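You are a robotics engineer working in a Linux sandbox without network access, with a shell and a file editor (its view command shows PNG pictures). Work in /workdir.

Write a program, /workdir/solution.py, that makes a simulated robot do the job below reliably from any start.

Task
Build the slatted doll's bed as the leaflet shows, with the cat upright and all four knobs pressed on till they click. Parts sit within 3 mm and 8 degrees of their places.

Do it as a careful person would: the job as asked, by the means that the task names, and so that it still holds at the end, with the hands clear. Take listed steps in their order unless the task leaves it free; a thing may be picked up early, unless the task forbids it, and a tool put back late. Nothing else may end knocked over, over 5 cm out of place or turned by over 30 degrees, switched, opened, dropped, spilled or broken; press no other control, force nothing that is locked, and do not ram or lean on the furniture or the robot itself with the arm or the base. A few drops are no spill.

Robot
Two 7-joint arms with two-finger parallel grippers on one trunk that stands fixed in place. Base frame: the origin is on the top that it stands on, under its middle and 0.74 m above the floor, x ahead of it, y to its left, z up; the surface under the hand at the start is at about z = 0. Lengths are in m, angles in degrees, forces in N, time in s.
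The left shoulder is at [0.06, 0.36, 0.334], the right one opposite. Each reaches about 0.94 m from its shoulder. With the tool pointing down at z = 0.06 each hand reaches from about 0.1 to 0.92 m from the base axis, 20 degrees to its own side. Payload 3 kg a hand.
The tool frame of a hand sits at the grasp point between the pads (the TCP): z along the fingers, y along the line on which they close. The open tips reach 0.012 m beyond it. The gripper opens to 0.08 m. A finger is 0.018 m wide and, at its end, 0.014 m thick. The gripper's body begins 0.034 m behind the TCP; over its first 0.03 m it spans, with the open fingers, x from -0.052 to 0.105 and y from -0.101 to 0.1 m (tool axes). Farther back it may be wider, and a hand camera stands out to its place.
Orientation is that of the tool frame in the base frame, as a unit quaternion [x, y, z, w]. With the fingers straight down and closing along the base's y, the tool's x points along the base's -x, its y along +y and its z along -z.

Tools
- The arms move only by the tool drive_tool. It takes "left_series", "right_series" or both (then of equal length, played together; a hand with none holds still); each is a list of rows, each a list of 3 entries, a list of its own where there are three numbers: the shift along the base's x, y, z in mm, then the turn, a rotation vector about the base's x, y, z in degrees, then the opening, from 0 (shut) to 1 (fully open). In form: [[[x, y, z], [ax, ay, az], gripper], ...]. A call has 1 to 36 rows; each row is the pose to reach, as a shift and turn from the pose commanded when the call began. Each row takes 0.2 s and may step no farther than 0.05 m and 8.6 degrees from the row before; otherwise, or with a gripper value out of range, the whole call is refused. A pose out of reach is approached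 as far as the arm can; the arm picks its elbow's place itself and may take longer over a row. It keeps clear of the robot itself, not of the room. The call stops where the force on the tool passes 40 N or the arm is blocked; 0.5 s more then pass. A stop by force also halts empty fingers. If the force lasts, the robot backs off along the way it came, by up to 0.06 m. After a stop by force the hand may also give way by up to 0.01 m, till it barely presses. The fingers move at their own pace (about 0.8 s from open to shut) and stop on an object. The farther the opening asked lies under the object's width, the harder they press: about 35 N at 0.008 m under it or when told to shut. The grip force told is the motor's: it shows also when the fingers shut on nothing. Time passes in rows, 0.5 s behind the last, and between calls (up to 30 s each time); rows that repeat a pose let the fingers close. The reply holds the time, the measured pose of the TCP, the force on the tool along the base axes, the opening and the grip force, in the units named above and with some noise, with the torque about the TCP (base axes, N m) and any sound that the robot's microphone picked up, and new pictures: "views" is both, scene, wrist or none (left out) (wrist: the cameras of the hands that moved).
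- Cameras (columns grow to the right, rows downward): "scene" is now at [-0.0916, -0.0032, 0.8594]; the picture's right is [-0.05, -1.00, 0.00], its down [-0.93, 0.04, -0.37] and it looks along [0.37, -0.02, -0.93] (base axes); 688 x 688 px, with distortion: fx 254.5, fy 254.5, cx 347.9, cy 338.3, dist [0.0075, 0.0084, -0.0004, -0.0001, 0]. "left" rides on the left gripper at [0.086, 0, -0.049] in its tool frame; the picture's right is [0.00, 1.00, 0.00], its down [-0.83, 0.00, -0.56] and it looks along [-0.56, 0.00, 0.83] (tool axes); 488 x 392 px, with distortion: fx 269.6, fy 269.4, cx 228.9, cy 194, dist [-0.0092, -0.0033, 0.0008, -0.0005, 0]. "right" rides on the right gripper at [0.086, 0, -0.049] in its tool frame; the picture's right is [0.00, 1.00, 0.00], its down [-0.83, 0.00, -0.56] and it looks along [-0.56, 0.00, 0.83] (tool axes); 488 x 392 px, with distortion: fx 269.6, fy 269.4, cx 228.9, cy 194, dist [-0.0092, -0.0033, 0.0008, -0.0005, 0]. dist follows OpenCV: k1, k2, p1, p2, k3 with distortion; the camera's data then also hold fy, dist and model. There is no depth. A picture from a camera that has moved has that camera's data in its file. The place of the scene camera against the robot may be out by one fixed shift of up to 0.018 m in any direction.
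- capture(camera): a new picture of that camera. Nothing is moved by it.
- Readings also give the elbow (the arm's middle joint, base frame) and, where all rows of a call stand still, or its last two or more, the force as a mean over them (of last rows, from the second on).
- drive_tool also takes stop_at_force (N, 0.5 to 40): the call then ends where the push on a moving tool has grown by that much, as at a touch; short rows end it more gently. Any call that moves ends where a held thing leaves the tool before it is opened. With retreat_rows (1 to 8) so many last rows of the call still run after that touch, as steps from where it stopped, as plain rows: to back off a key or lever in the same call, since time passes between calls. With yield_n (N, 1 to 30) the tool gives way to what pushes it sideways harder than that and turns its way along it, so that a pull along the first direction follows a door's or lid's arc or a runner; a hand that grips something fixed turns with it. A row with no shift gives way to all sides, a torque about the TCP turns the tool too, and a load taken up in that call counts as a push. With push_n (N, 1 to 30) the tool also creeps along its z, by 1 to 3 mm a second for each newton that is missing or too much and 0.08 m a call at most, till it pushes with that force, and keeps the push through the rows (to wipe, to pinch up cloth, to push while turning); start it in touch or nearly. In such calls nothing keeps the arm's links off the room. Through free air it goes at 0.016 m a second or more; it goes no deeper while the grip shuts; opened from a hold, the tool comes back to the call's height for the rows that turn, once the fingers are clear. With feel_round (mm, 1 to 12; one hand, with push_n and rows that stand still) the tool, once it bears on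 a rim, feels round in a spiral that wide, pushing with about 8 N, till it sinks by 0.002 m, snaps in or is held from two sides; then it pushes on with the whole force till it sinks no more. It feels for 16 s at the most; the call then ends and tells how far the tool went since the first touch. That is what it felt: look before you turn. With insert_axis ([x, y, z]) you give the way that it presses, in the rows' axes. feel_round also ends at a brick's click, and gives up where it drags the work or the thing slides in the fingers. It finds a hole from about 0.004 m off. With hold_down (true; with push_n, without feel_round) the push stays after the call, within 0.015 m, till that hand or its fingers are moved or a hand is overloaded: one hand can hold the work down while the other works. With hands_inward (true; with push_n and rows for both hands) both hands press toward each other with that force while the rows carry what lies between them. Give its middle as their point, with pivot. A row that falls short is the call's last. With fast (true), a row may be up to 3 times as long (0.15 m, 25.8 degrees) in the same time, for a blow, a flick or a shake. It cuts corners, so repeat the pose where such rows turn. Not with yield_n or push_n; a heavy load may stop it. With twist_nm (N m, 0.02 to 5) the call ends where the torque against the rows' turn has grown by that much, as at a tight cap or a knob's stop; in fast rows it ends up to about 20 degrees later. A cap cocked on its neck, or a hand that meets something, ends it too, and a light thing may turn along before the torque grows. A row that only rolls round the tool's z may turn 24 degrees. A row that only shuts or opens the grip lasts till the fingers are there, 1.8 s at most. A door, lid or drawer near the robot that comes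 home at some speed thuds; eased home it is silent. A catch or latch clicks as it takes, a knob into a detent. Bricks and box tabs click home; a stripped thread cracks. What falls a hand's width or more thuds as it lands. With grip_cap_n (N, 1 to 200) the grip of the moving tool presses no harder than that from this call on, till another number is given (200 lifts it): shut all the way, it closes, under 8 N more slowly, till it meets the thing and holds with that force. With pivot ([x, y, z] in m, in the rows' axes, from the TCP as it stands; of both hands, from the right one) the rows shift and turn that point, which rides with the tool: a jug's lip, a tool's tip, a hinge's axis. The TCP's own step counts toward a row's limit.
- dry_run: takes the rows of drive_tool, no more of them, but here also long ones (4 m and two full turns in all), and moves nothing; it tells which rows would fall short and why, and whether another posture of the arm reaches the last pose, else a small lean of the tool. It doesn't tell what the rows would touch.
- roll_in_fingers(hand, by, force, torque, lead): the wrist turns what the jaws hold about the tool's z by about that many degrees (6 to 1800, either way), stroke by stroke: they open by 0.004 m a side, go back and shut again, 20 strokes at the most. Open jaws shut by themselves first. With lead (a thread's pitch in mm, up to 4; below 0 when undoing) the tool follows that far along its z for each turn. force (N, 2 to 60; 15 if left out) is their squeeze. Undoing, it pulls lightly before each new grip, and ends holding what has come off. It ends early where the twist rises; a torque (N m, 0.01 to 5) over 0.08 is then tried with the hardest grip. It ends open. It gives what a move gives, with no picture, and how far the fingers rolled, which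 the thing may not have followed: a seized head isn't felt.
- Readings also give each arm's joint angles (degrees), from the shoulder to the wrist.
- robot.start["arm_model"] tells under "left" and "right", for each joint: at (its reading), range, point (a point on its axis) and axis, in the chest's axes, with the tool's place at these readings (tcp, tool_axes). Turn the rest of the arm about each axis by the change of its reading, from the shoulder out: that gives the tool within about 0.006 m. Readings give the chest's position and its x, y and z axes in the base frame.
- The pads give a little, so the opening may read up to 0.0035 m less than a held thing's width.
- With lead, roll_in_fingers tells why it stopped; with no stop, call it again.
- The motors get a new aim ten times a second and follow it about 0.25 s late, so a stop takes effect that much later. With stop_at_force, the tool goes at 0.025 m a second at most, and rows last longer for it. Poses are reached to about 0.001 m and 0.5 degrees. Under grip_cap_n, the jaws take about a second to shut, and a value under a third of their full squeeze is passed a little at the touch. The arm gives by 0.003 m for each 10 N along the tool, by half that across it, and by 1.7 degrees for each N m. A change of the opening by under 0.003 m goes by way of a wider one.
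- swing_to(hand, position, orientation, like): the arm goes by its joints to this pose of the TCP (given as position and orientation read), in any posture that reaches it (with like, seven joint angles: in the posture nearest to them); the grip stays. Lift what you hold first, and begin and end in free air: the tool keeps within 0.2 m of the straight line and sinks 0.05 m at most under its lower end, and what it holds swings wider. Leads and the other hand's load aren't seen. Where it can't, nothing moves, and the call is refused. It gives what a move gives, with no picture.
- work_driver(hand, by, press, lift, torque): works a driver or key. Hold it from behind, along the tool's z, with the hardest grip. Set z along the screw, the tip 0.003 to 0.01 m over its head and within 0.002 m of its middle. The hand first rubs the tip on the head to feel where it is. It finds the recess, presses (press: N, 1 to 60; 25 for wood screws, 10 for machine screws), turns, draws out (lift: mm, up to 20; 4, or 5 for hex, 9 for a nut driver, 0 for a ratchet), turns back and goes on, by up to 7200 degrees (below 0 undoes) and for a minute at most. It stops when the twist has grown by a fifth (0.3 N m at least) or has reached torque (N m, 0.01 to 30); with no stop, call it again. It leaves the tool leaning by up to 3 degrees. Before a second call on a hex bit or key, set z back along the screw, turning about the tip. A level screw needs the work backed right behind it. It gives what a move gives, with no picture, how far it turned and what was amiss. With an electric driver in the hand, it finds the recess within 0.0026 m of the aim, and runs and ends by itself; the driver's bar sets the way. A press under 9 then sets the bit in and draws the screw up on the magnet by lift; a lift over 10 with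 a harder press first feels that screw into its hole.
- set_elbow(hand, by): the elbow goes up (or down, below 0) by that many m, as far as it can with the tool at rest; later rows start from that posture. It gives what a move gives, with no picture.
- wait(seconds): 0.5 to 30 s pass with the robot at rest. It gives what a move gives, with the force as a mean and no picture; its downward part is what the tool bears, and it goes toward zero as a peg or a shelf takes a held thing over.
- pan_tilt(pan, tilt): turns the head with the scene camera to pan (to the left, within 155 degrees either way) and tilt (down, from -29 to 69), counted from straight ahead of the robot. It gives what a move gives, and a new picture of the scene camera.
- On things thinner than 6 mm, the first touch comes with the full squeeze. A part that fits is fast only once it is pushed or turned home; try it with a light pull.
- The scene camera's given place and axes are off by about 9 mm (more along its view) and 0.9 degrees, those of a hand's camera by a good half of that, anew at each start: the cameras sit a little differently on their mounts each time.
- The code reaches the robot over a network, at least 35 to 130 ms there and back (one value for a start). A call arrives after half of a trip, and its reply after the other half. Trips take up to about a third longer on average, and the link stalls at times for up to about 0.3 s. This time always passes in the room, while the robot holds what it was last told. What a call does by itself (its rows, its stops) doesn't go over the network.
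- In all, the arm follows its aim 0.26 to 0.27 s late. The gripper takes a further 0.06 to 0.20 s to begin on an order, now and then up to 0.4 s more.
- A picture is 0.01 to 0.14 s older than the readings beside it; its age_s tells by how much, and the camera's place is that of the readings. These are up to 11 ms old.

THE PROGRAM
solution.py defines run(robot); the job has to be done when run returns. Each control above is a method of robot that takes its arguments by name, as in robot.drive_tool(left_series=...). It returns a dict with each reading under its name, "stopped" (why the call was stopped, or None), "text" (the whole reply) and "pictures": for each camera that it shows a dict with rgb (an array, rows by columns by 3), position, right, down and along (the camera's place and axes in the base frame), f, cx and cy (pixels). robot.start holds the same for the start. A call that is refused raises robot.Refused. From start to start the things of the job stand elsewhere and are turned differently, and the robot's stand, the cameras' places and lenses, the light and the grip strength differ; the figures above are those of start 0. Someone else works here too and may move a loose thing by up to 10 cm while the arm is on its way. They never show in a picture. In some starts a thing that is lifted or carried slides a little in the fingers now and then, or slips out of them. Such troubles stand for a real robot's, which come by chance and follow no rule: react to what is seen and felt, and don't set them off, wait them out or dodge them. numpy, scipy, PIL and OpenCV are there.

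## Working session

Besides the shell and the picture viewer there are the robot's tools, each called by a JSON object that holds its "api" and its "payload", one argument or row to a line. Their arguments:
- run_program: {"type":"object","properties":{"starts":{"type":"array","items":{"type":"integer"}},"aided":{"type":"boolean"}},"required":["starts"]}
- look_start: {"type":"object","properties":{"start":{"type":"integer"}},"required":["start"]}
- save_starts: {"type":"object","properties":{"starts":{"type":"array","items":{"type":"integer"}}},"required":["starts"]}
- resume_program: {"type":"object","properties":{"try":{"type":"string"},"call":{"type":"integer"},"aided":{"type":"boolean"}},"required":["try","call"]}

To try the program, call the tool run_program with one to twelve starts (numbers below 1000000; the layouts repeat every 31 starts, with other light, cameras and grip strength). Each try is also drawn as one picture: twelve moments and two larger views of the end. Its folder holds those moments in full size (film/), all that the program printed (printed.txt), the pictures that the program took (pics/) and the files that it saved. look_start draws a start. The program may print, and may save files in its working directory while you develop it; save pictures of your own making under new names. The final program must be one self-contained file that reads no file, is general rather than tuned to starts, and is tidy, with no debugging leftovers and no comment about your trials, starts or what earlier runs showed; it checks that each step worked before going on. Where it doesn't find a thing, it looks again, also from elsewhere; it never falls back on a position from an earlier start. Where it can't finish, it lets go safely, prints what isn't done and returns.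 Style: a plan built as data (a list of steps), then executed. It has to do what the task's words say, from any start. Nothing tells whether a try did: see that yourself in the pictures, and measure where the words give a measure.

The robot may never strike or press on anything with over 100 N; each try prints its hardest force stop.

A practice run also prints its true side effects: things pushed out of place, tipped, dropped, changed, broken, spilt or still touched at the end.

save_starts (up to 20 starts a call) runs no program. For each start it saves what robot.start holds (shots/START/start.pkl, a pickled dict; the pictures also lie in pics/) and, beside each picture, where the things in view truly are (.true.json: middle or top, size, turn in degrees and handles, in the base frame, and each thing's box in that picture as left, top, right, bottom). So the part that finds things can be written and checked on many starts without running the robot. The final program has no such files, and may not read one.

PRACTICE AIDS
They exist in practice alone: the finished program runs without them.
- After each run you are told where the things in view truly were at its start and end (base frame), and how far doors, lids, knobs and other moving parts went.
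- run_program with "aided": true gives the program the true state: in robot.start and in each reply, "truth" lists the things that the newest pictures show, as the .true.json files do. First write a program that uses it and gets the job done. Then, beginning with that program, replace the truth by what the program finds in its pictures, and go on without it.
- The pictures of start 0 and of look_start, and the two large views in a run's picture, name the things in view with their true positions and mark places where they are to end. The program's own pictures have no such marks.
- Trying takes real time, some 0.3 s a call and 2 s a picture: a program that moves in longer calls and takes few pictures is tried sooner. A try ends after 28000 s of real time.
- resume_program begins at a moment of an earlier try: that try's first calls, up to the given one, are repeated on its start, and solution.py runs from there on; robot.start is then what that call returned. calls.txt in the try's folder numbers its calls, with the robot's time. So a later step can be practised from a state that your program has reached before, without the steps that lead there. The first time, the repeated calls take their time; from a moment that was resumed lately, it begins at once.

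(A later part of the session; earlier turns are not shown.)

View /workdir/tmp/ends.png

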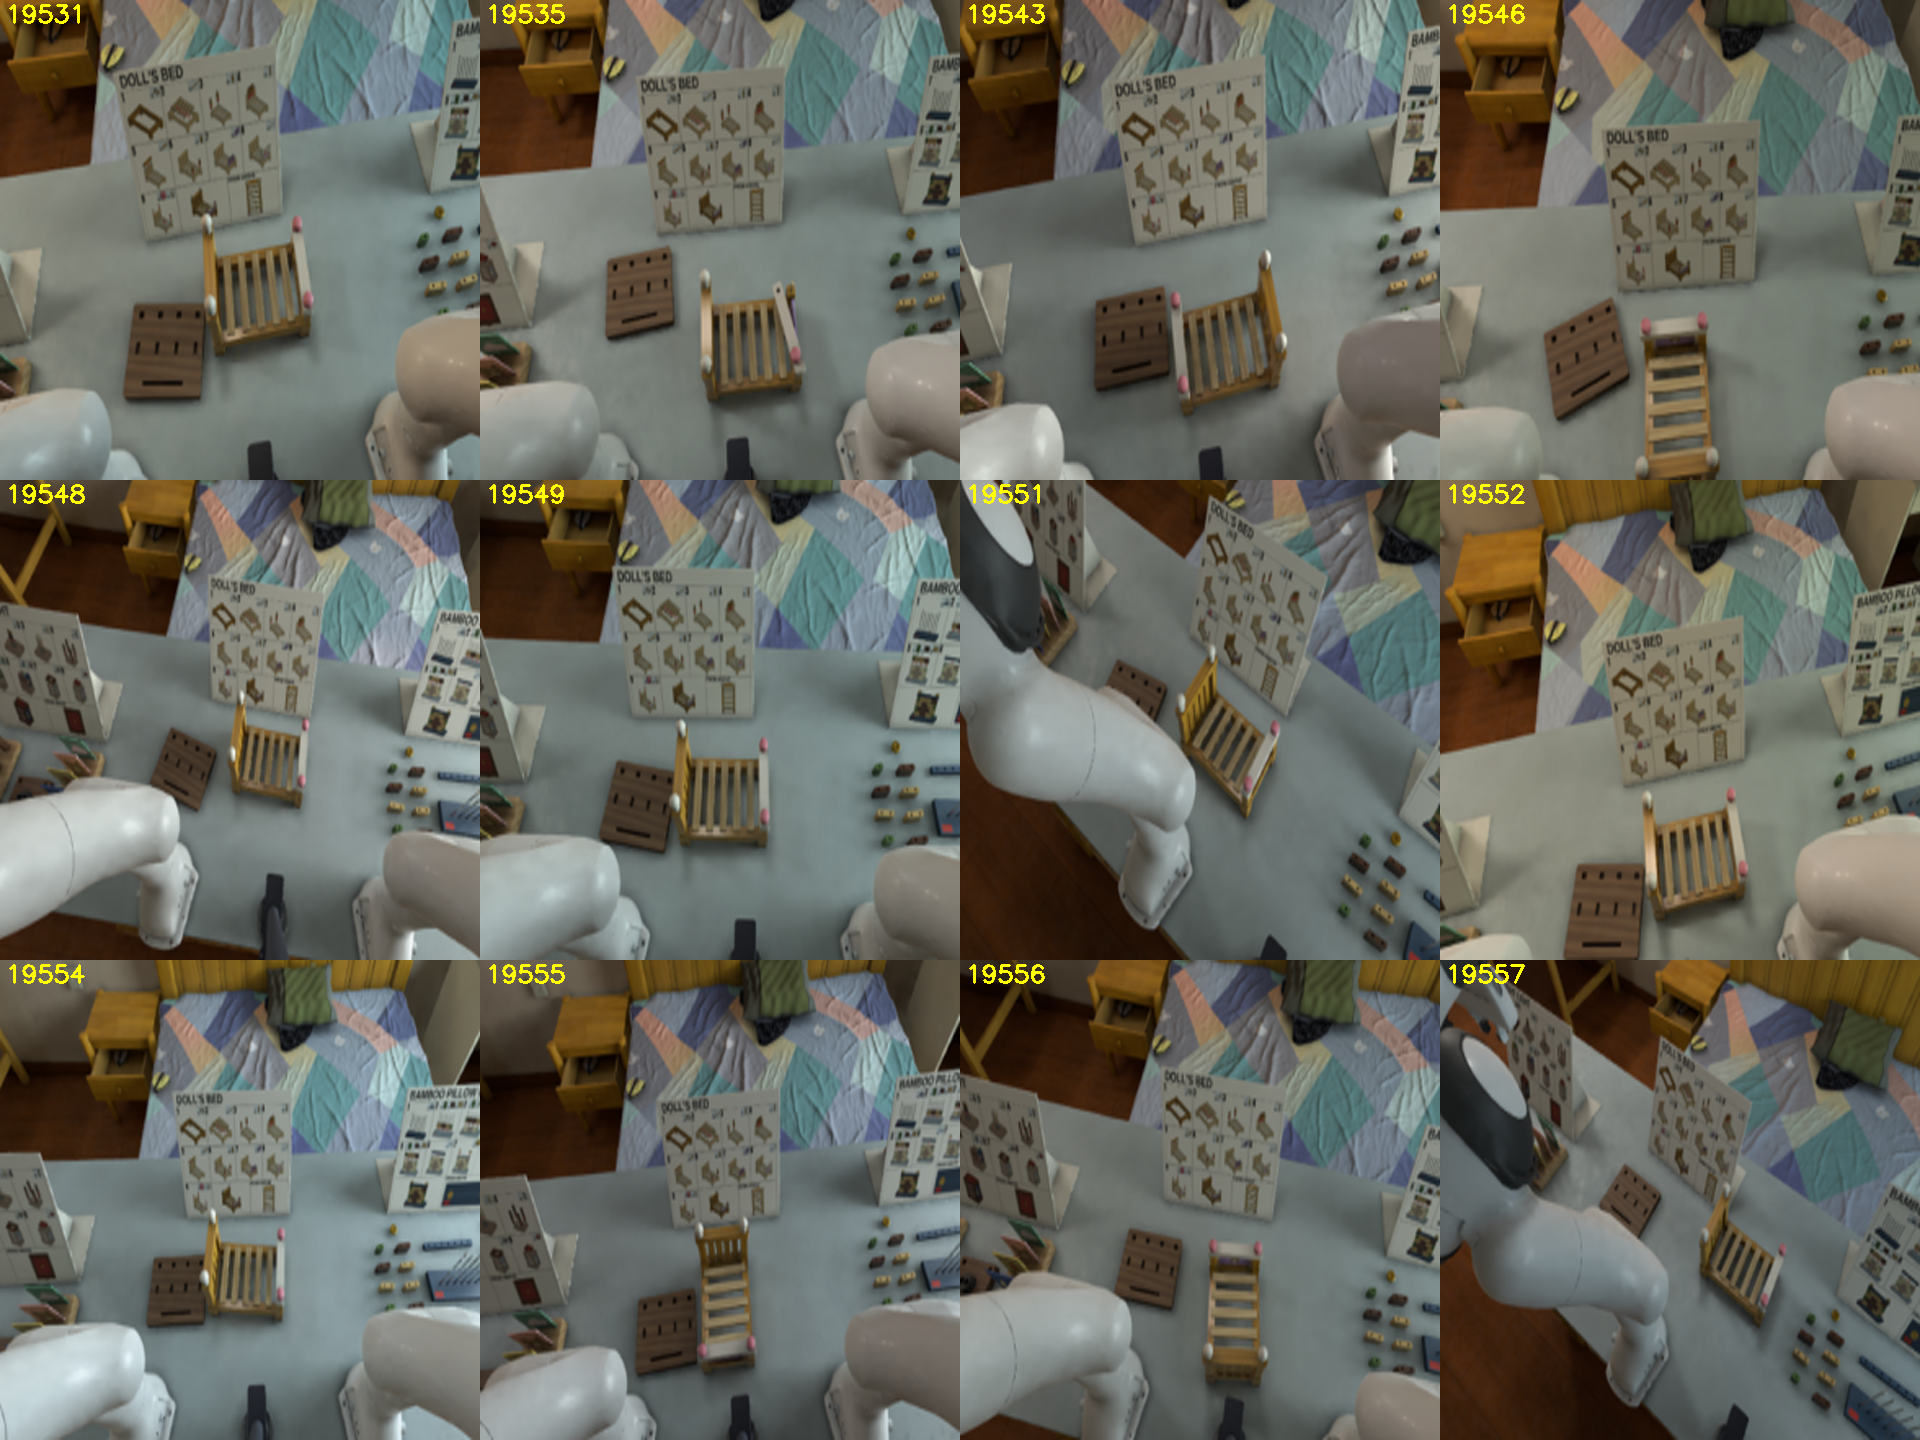

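```bash
cd /workdir && python - <<'E'
import glob,cv2,numpy as np,os,re
def pics(d): return sorted(glob.glob(d+'/pics/*.png'),key=lambda f:int(os.path.basename(f).split('_')[0]))
ims=[]
for d in sorted(glob.glob('runs/042_*')):
    best=None
    for f in pics(d)[-22:]:
        im=cv2.imread(f); h=cv2.cvtColor(im,cv2.COLOR_BGR2HSV)
        m=((h[...,0]>122)&(h[...,0]<158)&(h[...,1]>60)&(h[...,2]>25)).astype(np.uint8)
        n,l,st,c=cv2.connectedComponentsWithStats(m)
        if n>1:
            k=1+st[1:,4].argmax()
            if best is None or st[k,4]>best[0]: best=(st[k,4],im,c[k])
    _,im,c=best; x=int(np.clip(c[0]-120,0,248)); y=int(np.clip(c[1]-120,0,152))
    o=cv2.resize(im[y:y+240,x:x+240],(380,380),interpolation=cv2.INTER_CUBIC); o=np.uint8(255*(o/255)**.7)
    cv2.putText(o,d[-5:],(5,22),0,.8,(0,255,255),2); ims.append(o)
cv2.imwrite('tmp/cats.png',np.vstack([np.hstack(ims[k:k+4]) for k in range(0,12,4)]))
d='runs/042_start19535'; T={}
for l in open(d+'/calls.txt'):
    p=l.split(); T[int(p[0])]=p[1]
P=pics(d); print(len(P))
sel=[f for f in P if 540<=int(os.path.basename(f).split('_')[0])<=860]; sel=sel[::max(1,len(sel)//30)][:35]
ims=[]
for f in sel:
    n=int(os.path.basename(f).split('_')[0]); o=cv2.resize(cv2.imread(f),(280,225)); cv2.putText(o,'%d %s'%(n,T.get(n,'')),(3,16),0,.55,(0,255,255),2); ims.append(o)
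while len(ims)%7: ims.append(0*ims[0])
cv2.imwrite('tmp/f35.png',np.vstack([np.hstack(ims[k:k+7]) for k in range(0,len(ims),7)]))
E
```

```text
281
```

View /workdir/tmp/cats.png

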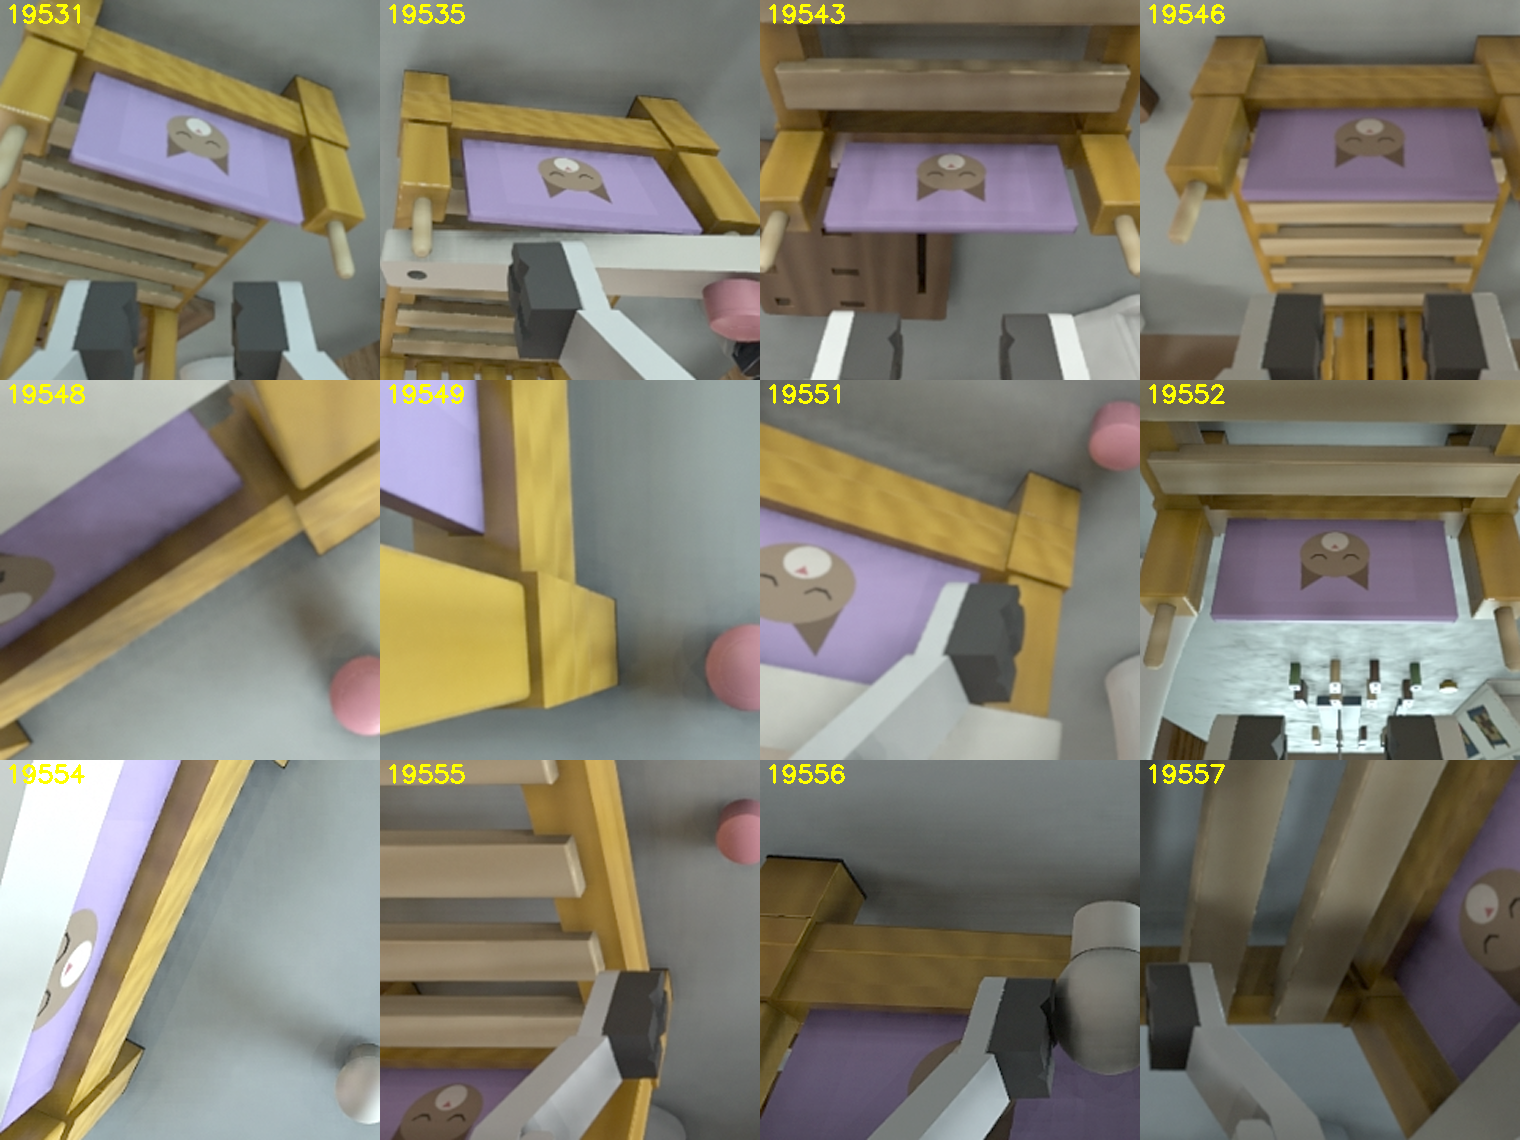

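View /workdir/tmp/f35.png

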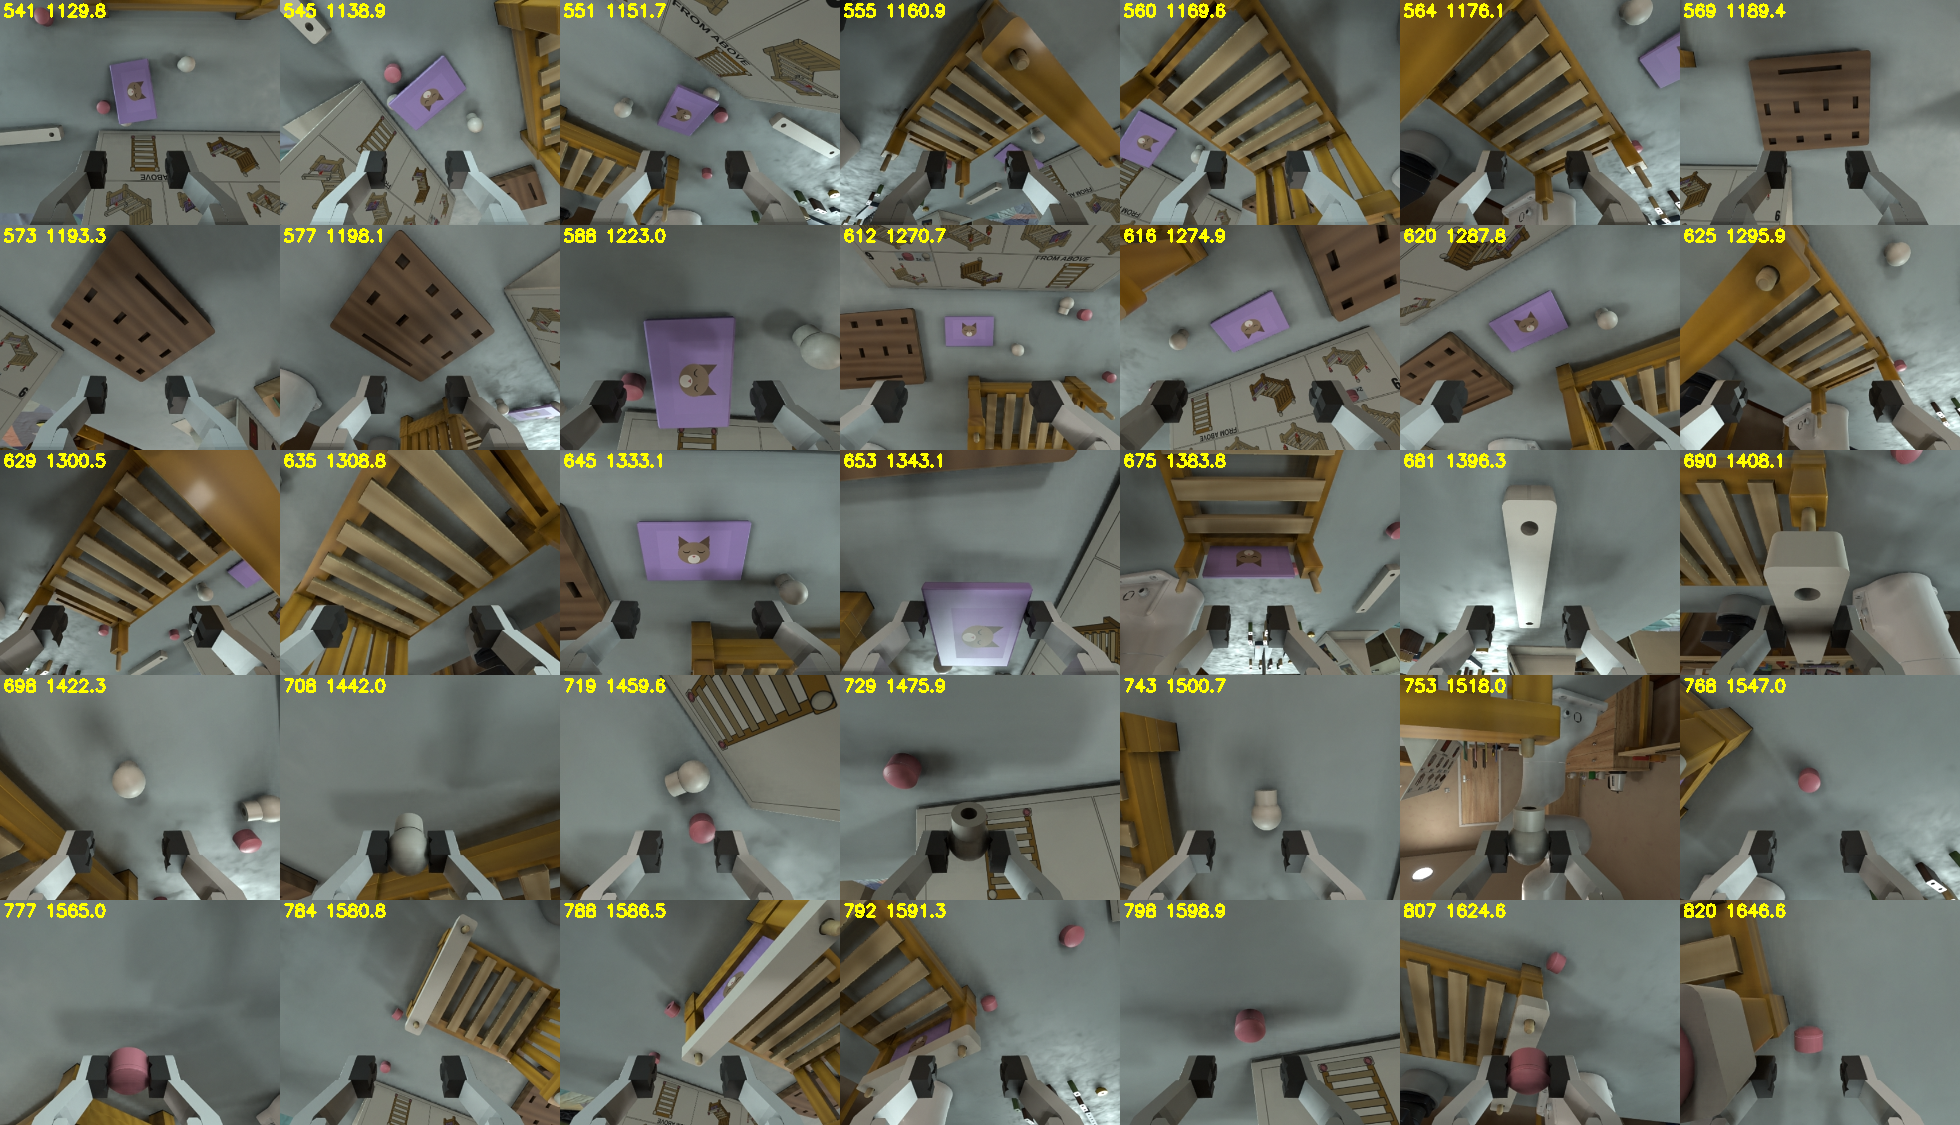

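```bash
cd /workdir && python - <<'E'
import glob,cv2,numpy as np,os,re
num=lambda f:int(os.path.basename(f).split('_')[0])
def pics(d): return sorted(glob.glob(d+'/pics/*.png'),key=num)
d='runs/042_start19535'; T={}
for l in open(d+'/calls.txt'):
    p=l.split(); T[int(p[0])]=p[1]
sel=[f for f in pics(d) if 818<=num(f)<=940][:21]; ims=[]
for f in sel:
    o=cv2.resize(cv2.imread(f),(280,225)); cv2.putText(o,'%d %s'%(num(f),T.get(num(f),'')),(3,16),0,.55,(0,255,255),2); ims.append(o)
while len(ims)%7: ims.append(0*ims[0])
for s in (19549,19556):
    c=[]
    for f in pics('runs/042_start%d'%s)[-24:]:
        im=cv2.imread(f); h=cv2.cvtColor(im,cv2.COLOR_BGR2HSV)
        c.append((((h[...,0]>122)&(h[...,0]<158)&(h[...,1]>45)).sum(),num(f),im))
    for _,n,im in sorted(sorted(c,key=lambda x:-x[0])[:7],key=lambda x:x[1]):
        o=np.uint8(255*(cv2.resize(im,(280,225),interpolation=cv2.INTER_AREA)/255)**.7); cv2.putText(o,'%d/%d'%(s,n),(3,16),0,.55,(0,255,255),2); ims.append(o)
cv2.imwrite('tmp/f35.png',np.vstack([np.hstack(ims[k:k+7]) for k in range(0,len(ims),7)]))
E
sed -n '818,862p' runs/042_start19535/calls.txt | awk '{printf "%s:%s:%s ",$1,$2,substr($4,1,2)}'
```

```text
818:1642.6:dr 819:1645.2:dr 820:1646.6:dr 821:1646.7:ca 822:1648.2:sw 823:1652.1:sw 824:1653.4:sw 825:1655.3:dr 826:1658.9:dr 827:1659.9:dr 828:1661.3:dr 829:1663.8:dr 830:1665.2:sw 831:1667.1:sw 832:1668.9:sw 833:1670.7:sw 834:1673.2:sw 835:1675.2:sw 836:1675.2:ca 837:1677.8:sw 838:1678.8:sw 839:1678.9:ca 840:1679.7:sw 841:1682.3:dr 842:1683.5:dr 843:1686.2:dr 844:1687.6:dr 845:1687.6:ca 846:1688.8:sw 847:1693.7:sw 848:1694.6:sw 849:1694.7:ca 850:1695.7:sw 851:1700.1:dr 852:1701.5:dr 853:1703.7:dr 854:1704.7:dr 855:1706.1:dr 856:1706.9:sw 857:1707.0:ca 858:1707.9:sw 859:1710.4:dr 860:1711.6:dr 861:1713.6:dr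 862:1715.6:dr 
```

View /workdir/tmp/f35.png

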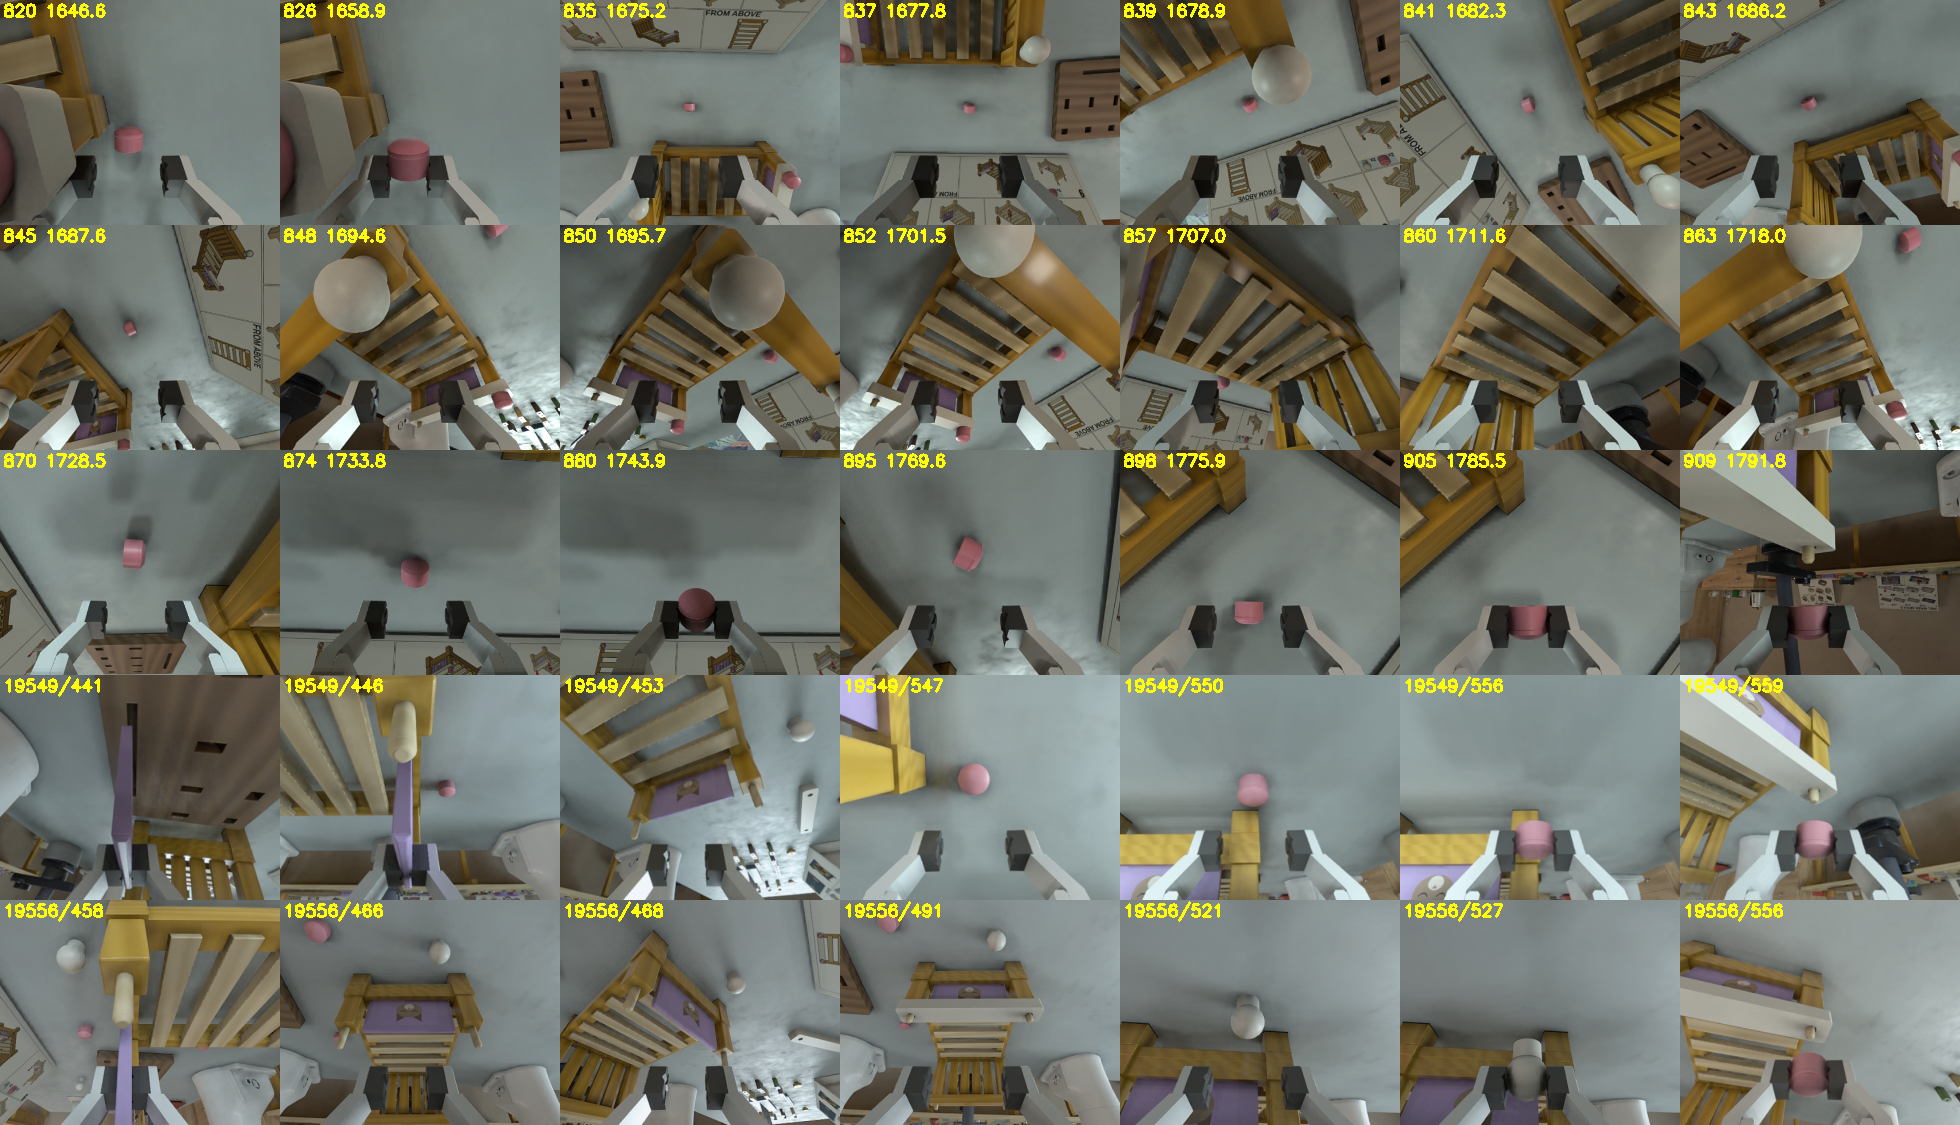

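```bash
cd /workdir && python - <<'E'
import glob,cv2,numpy as np,os
num=lambda f:int(os.path.basename(f).split('_')[0])
P=sorted(glob.glob('runs/042_start19535/pics/*.png'),key=num); ims=[]
for f in [f for f in P if num(f)>=909][:20]:
    o=cv2.resize(cv2.imread(f),(360,290)); cv2.putText(o,os.path.basename(f)[:-4],(3,16),0,.55,(0,255,255),2); ims.append(o)
while len(ims)%5: ims.append(0*ims[0])
cv2.imwrite('tmp/f35.png',np.vstack([np.hstack(ims[k:k+5]) for k in range(0,len(ims),5)]))
E
cmp solution.py runs/042_start19535/solution.py && echo "solution.py is the file that was tried"
```

```text
solution.py is the file that was tried
```

View /workdir/tmp/f35.png

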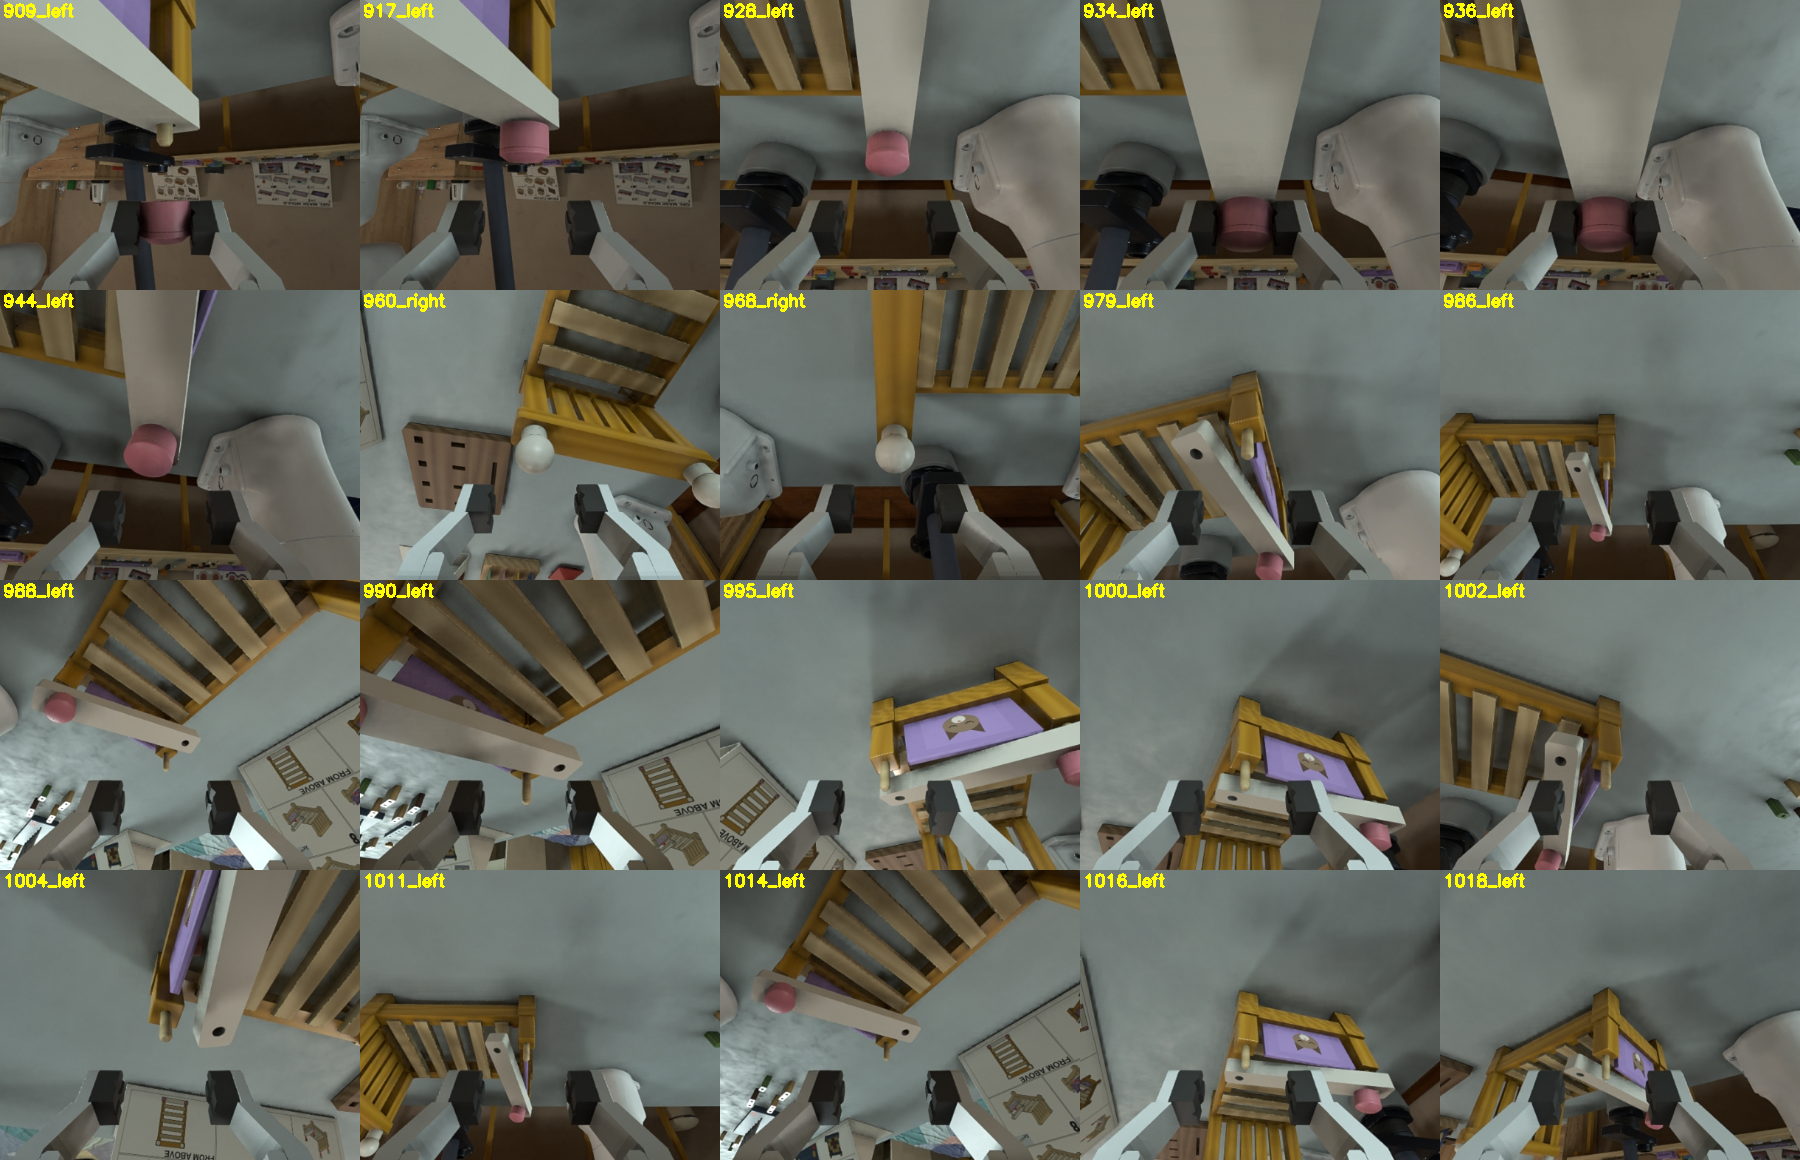

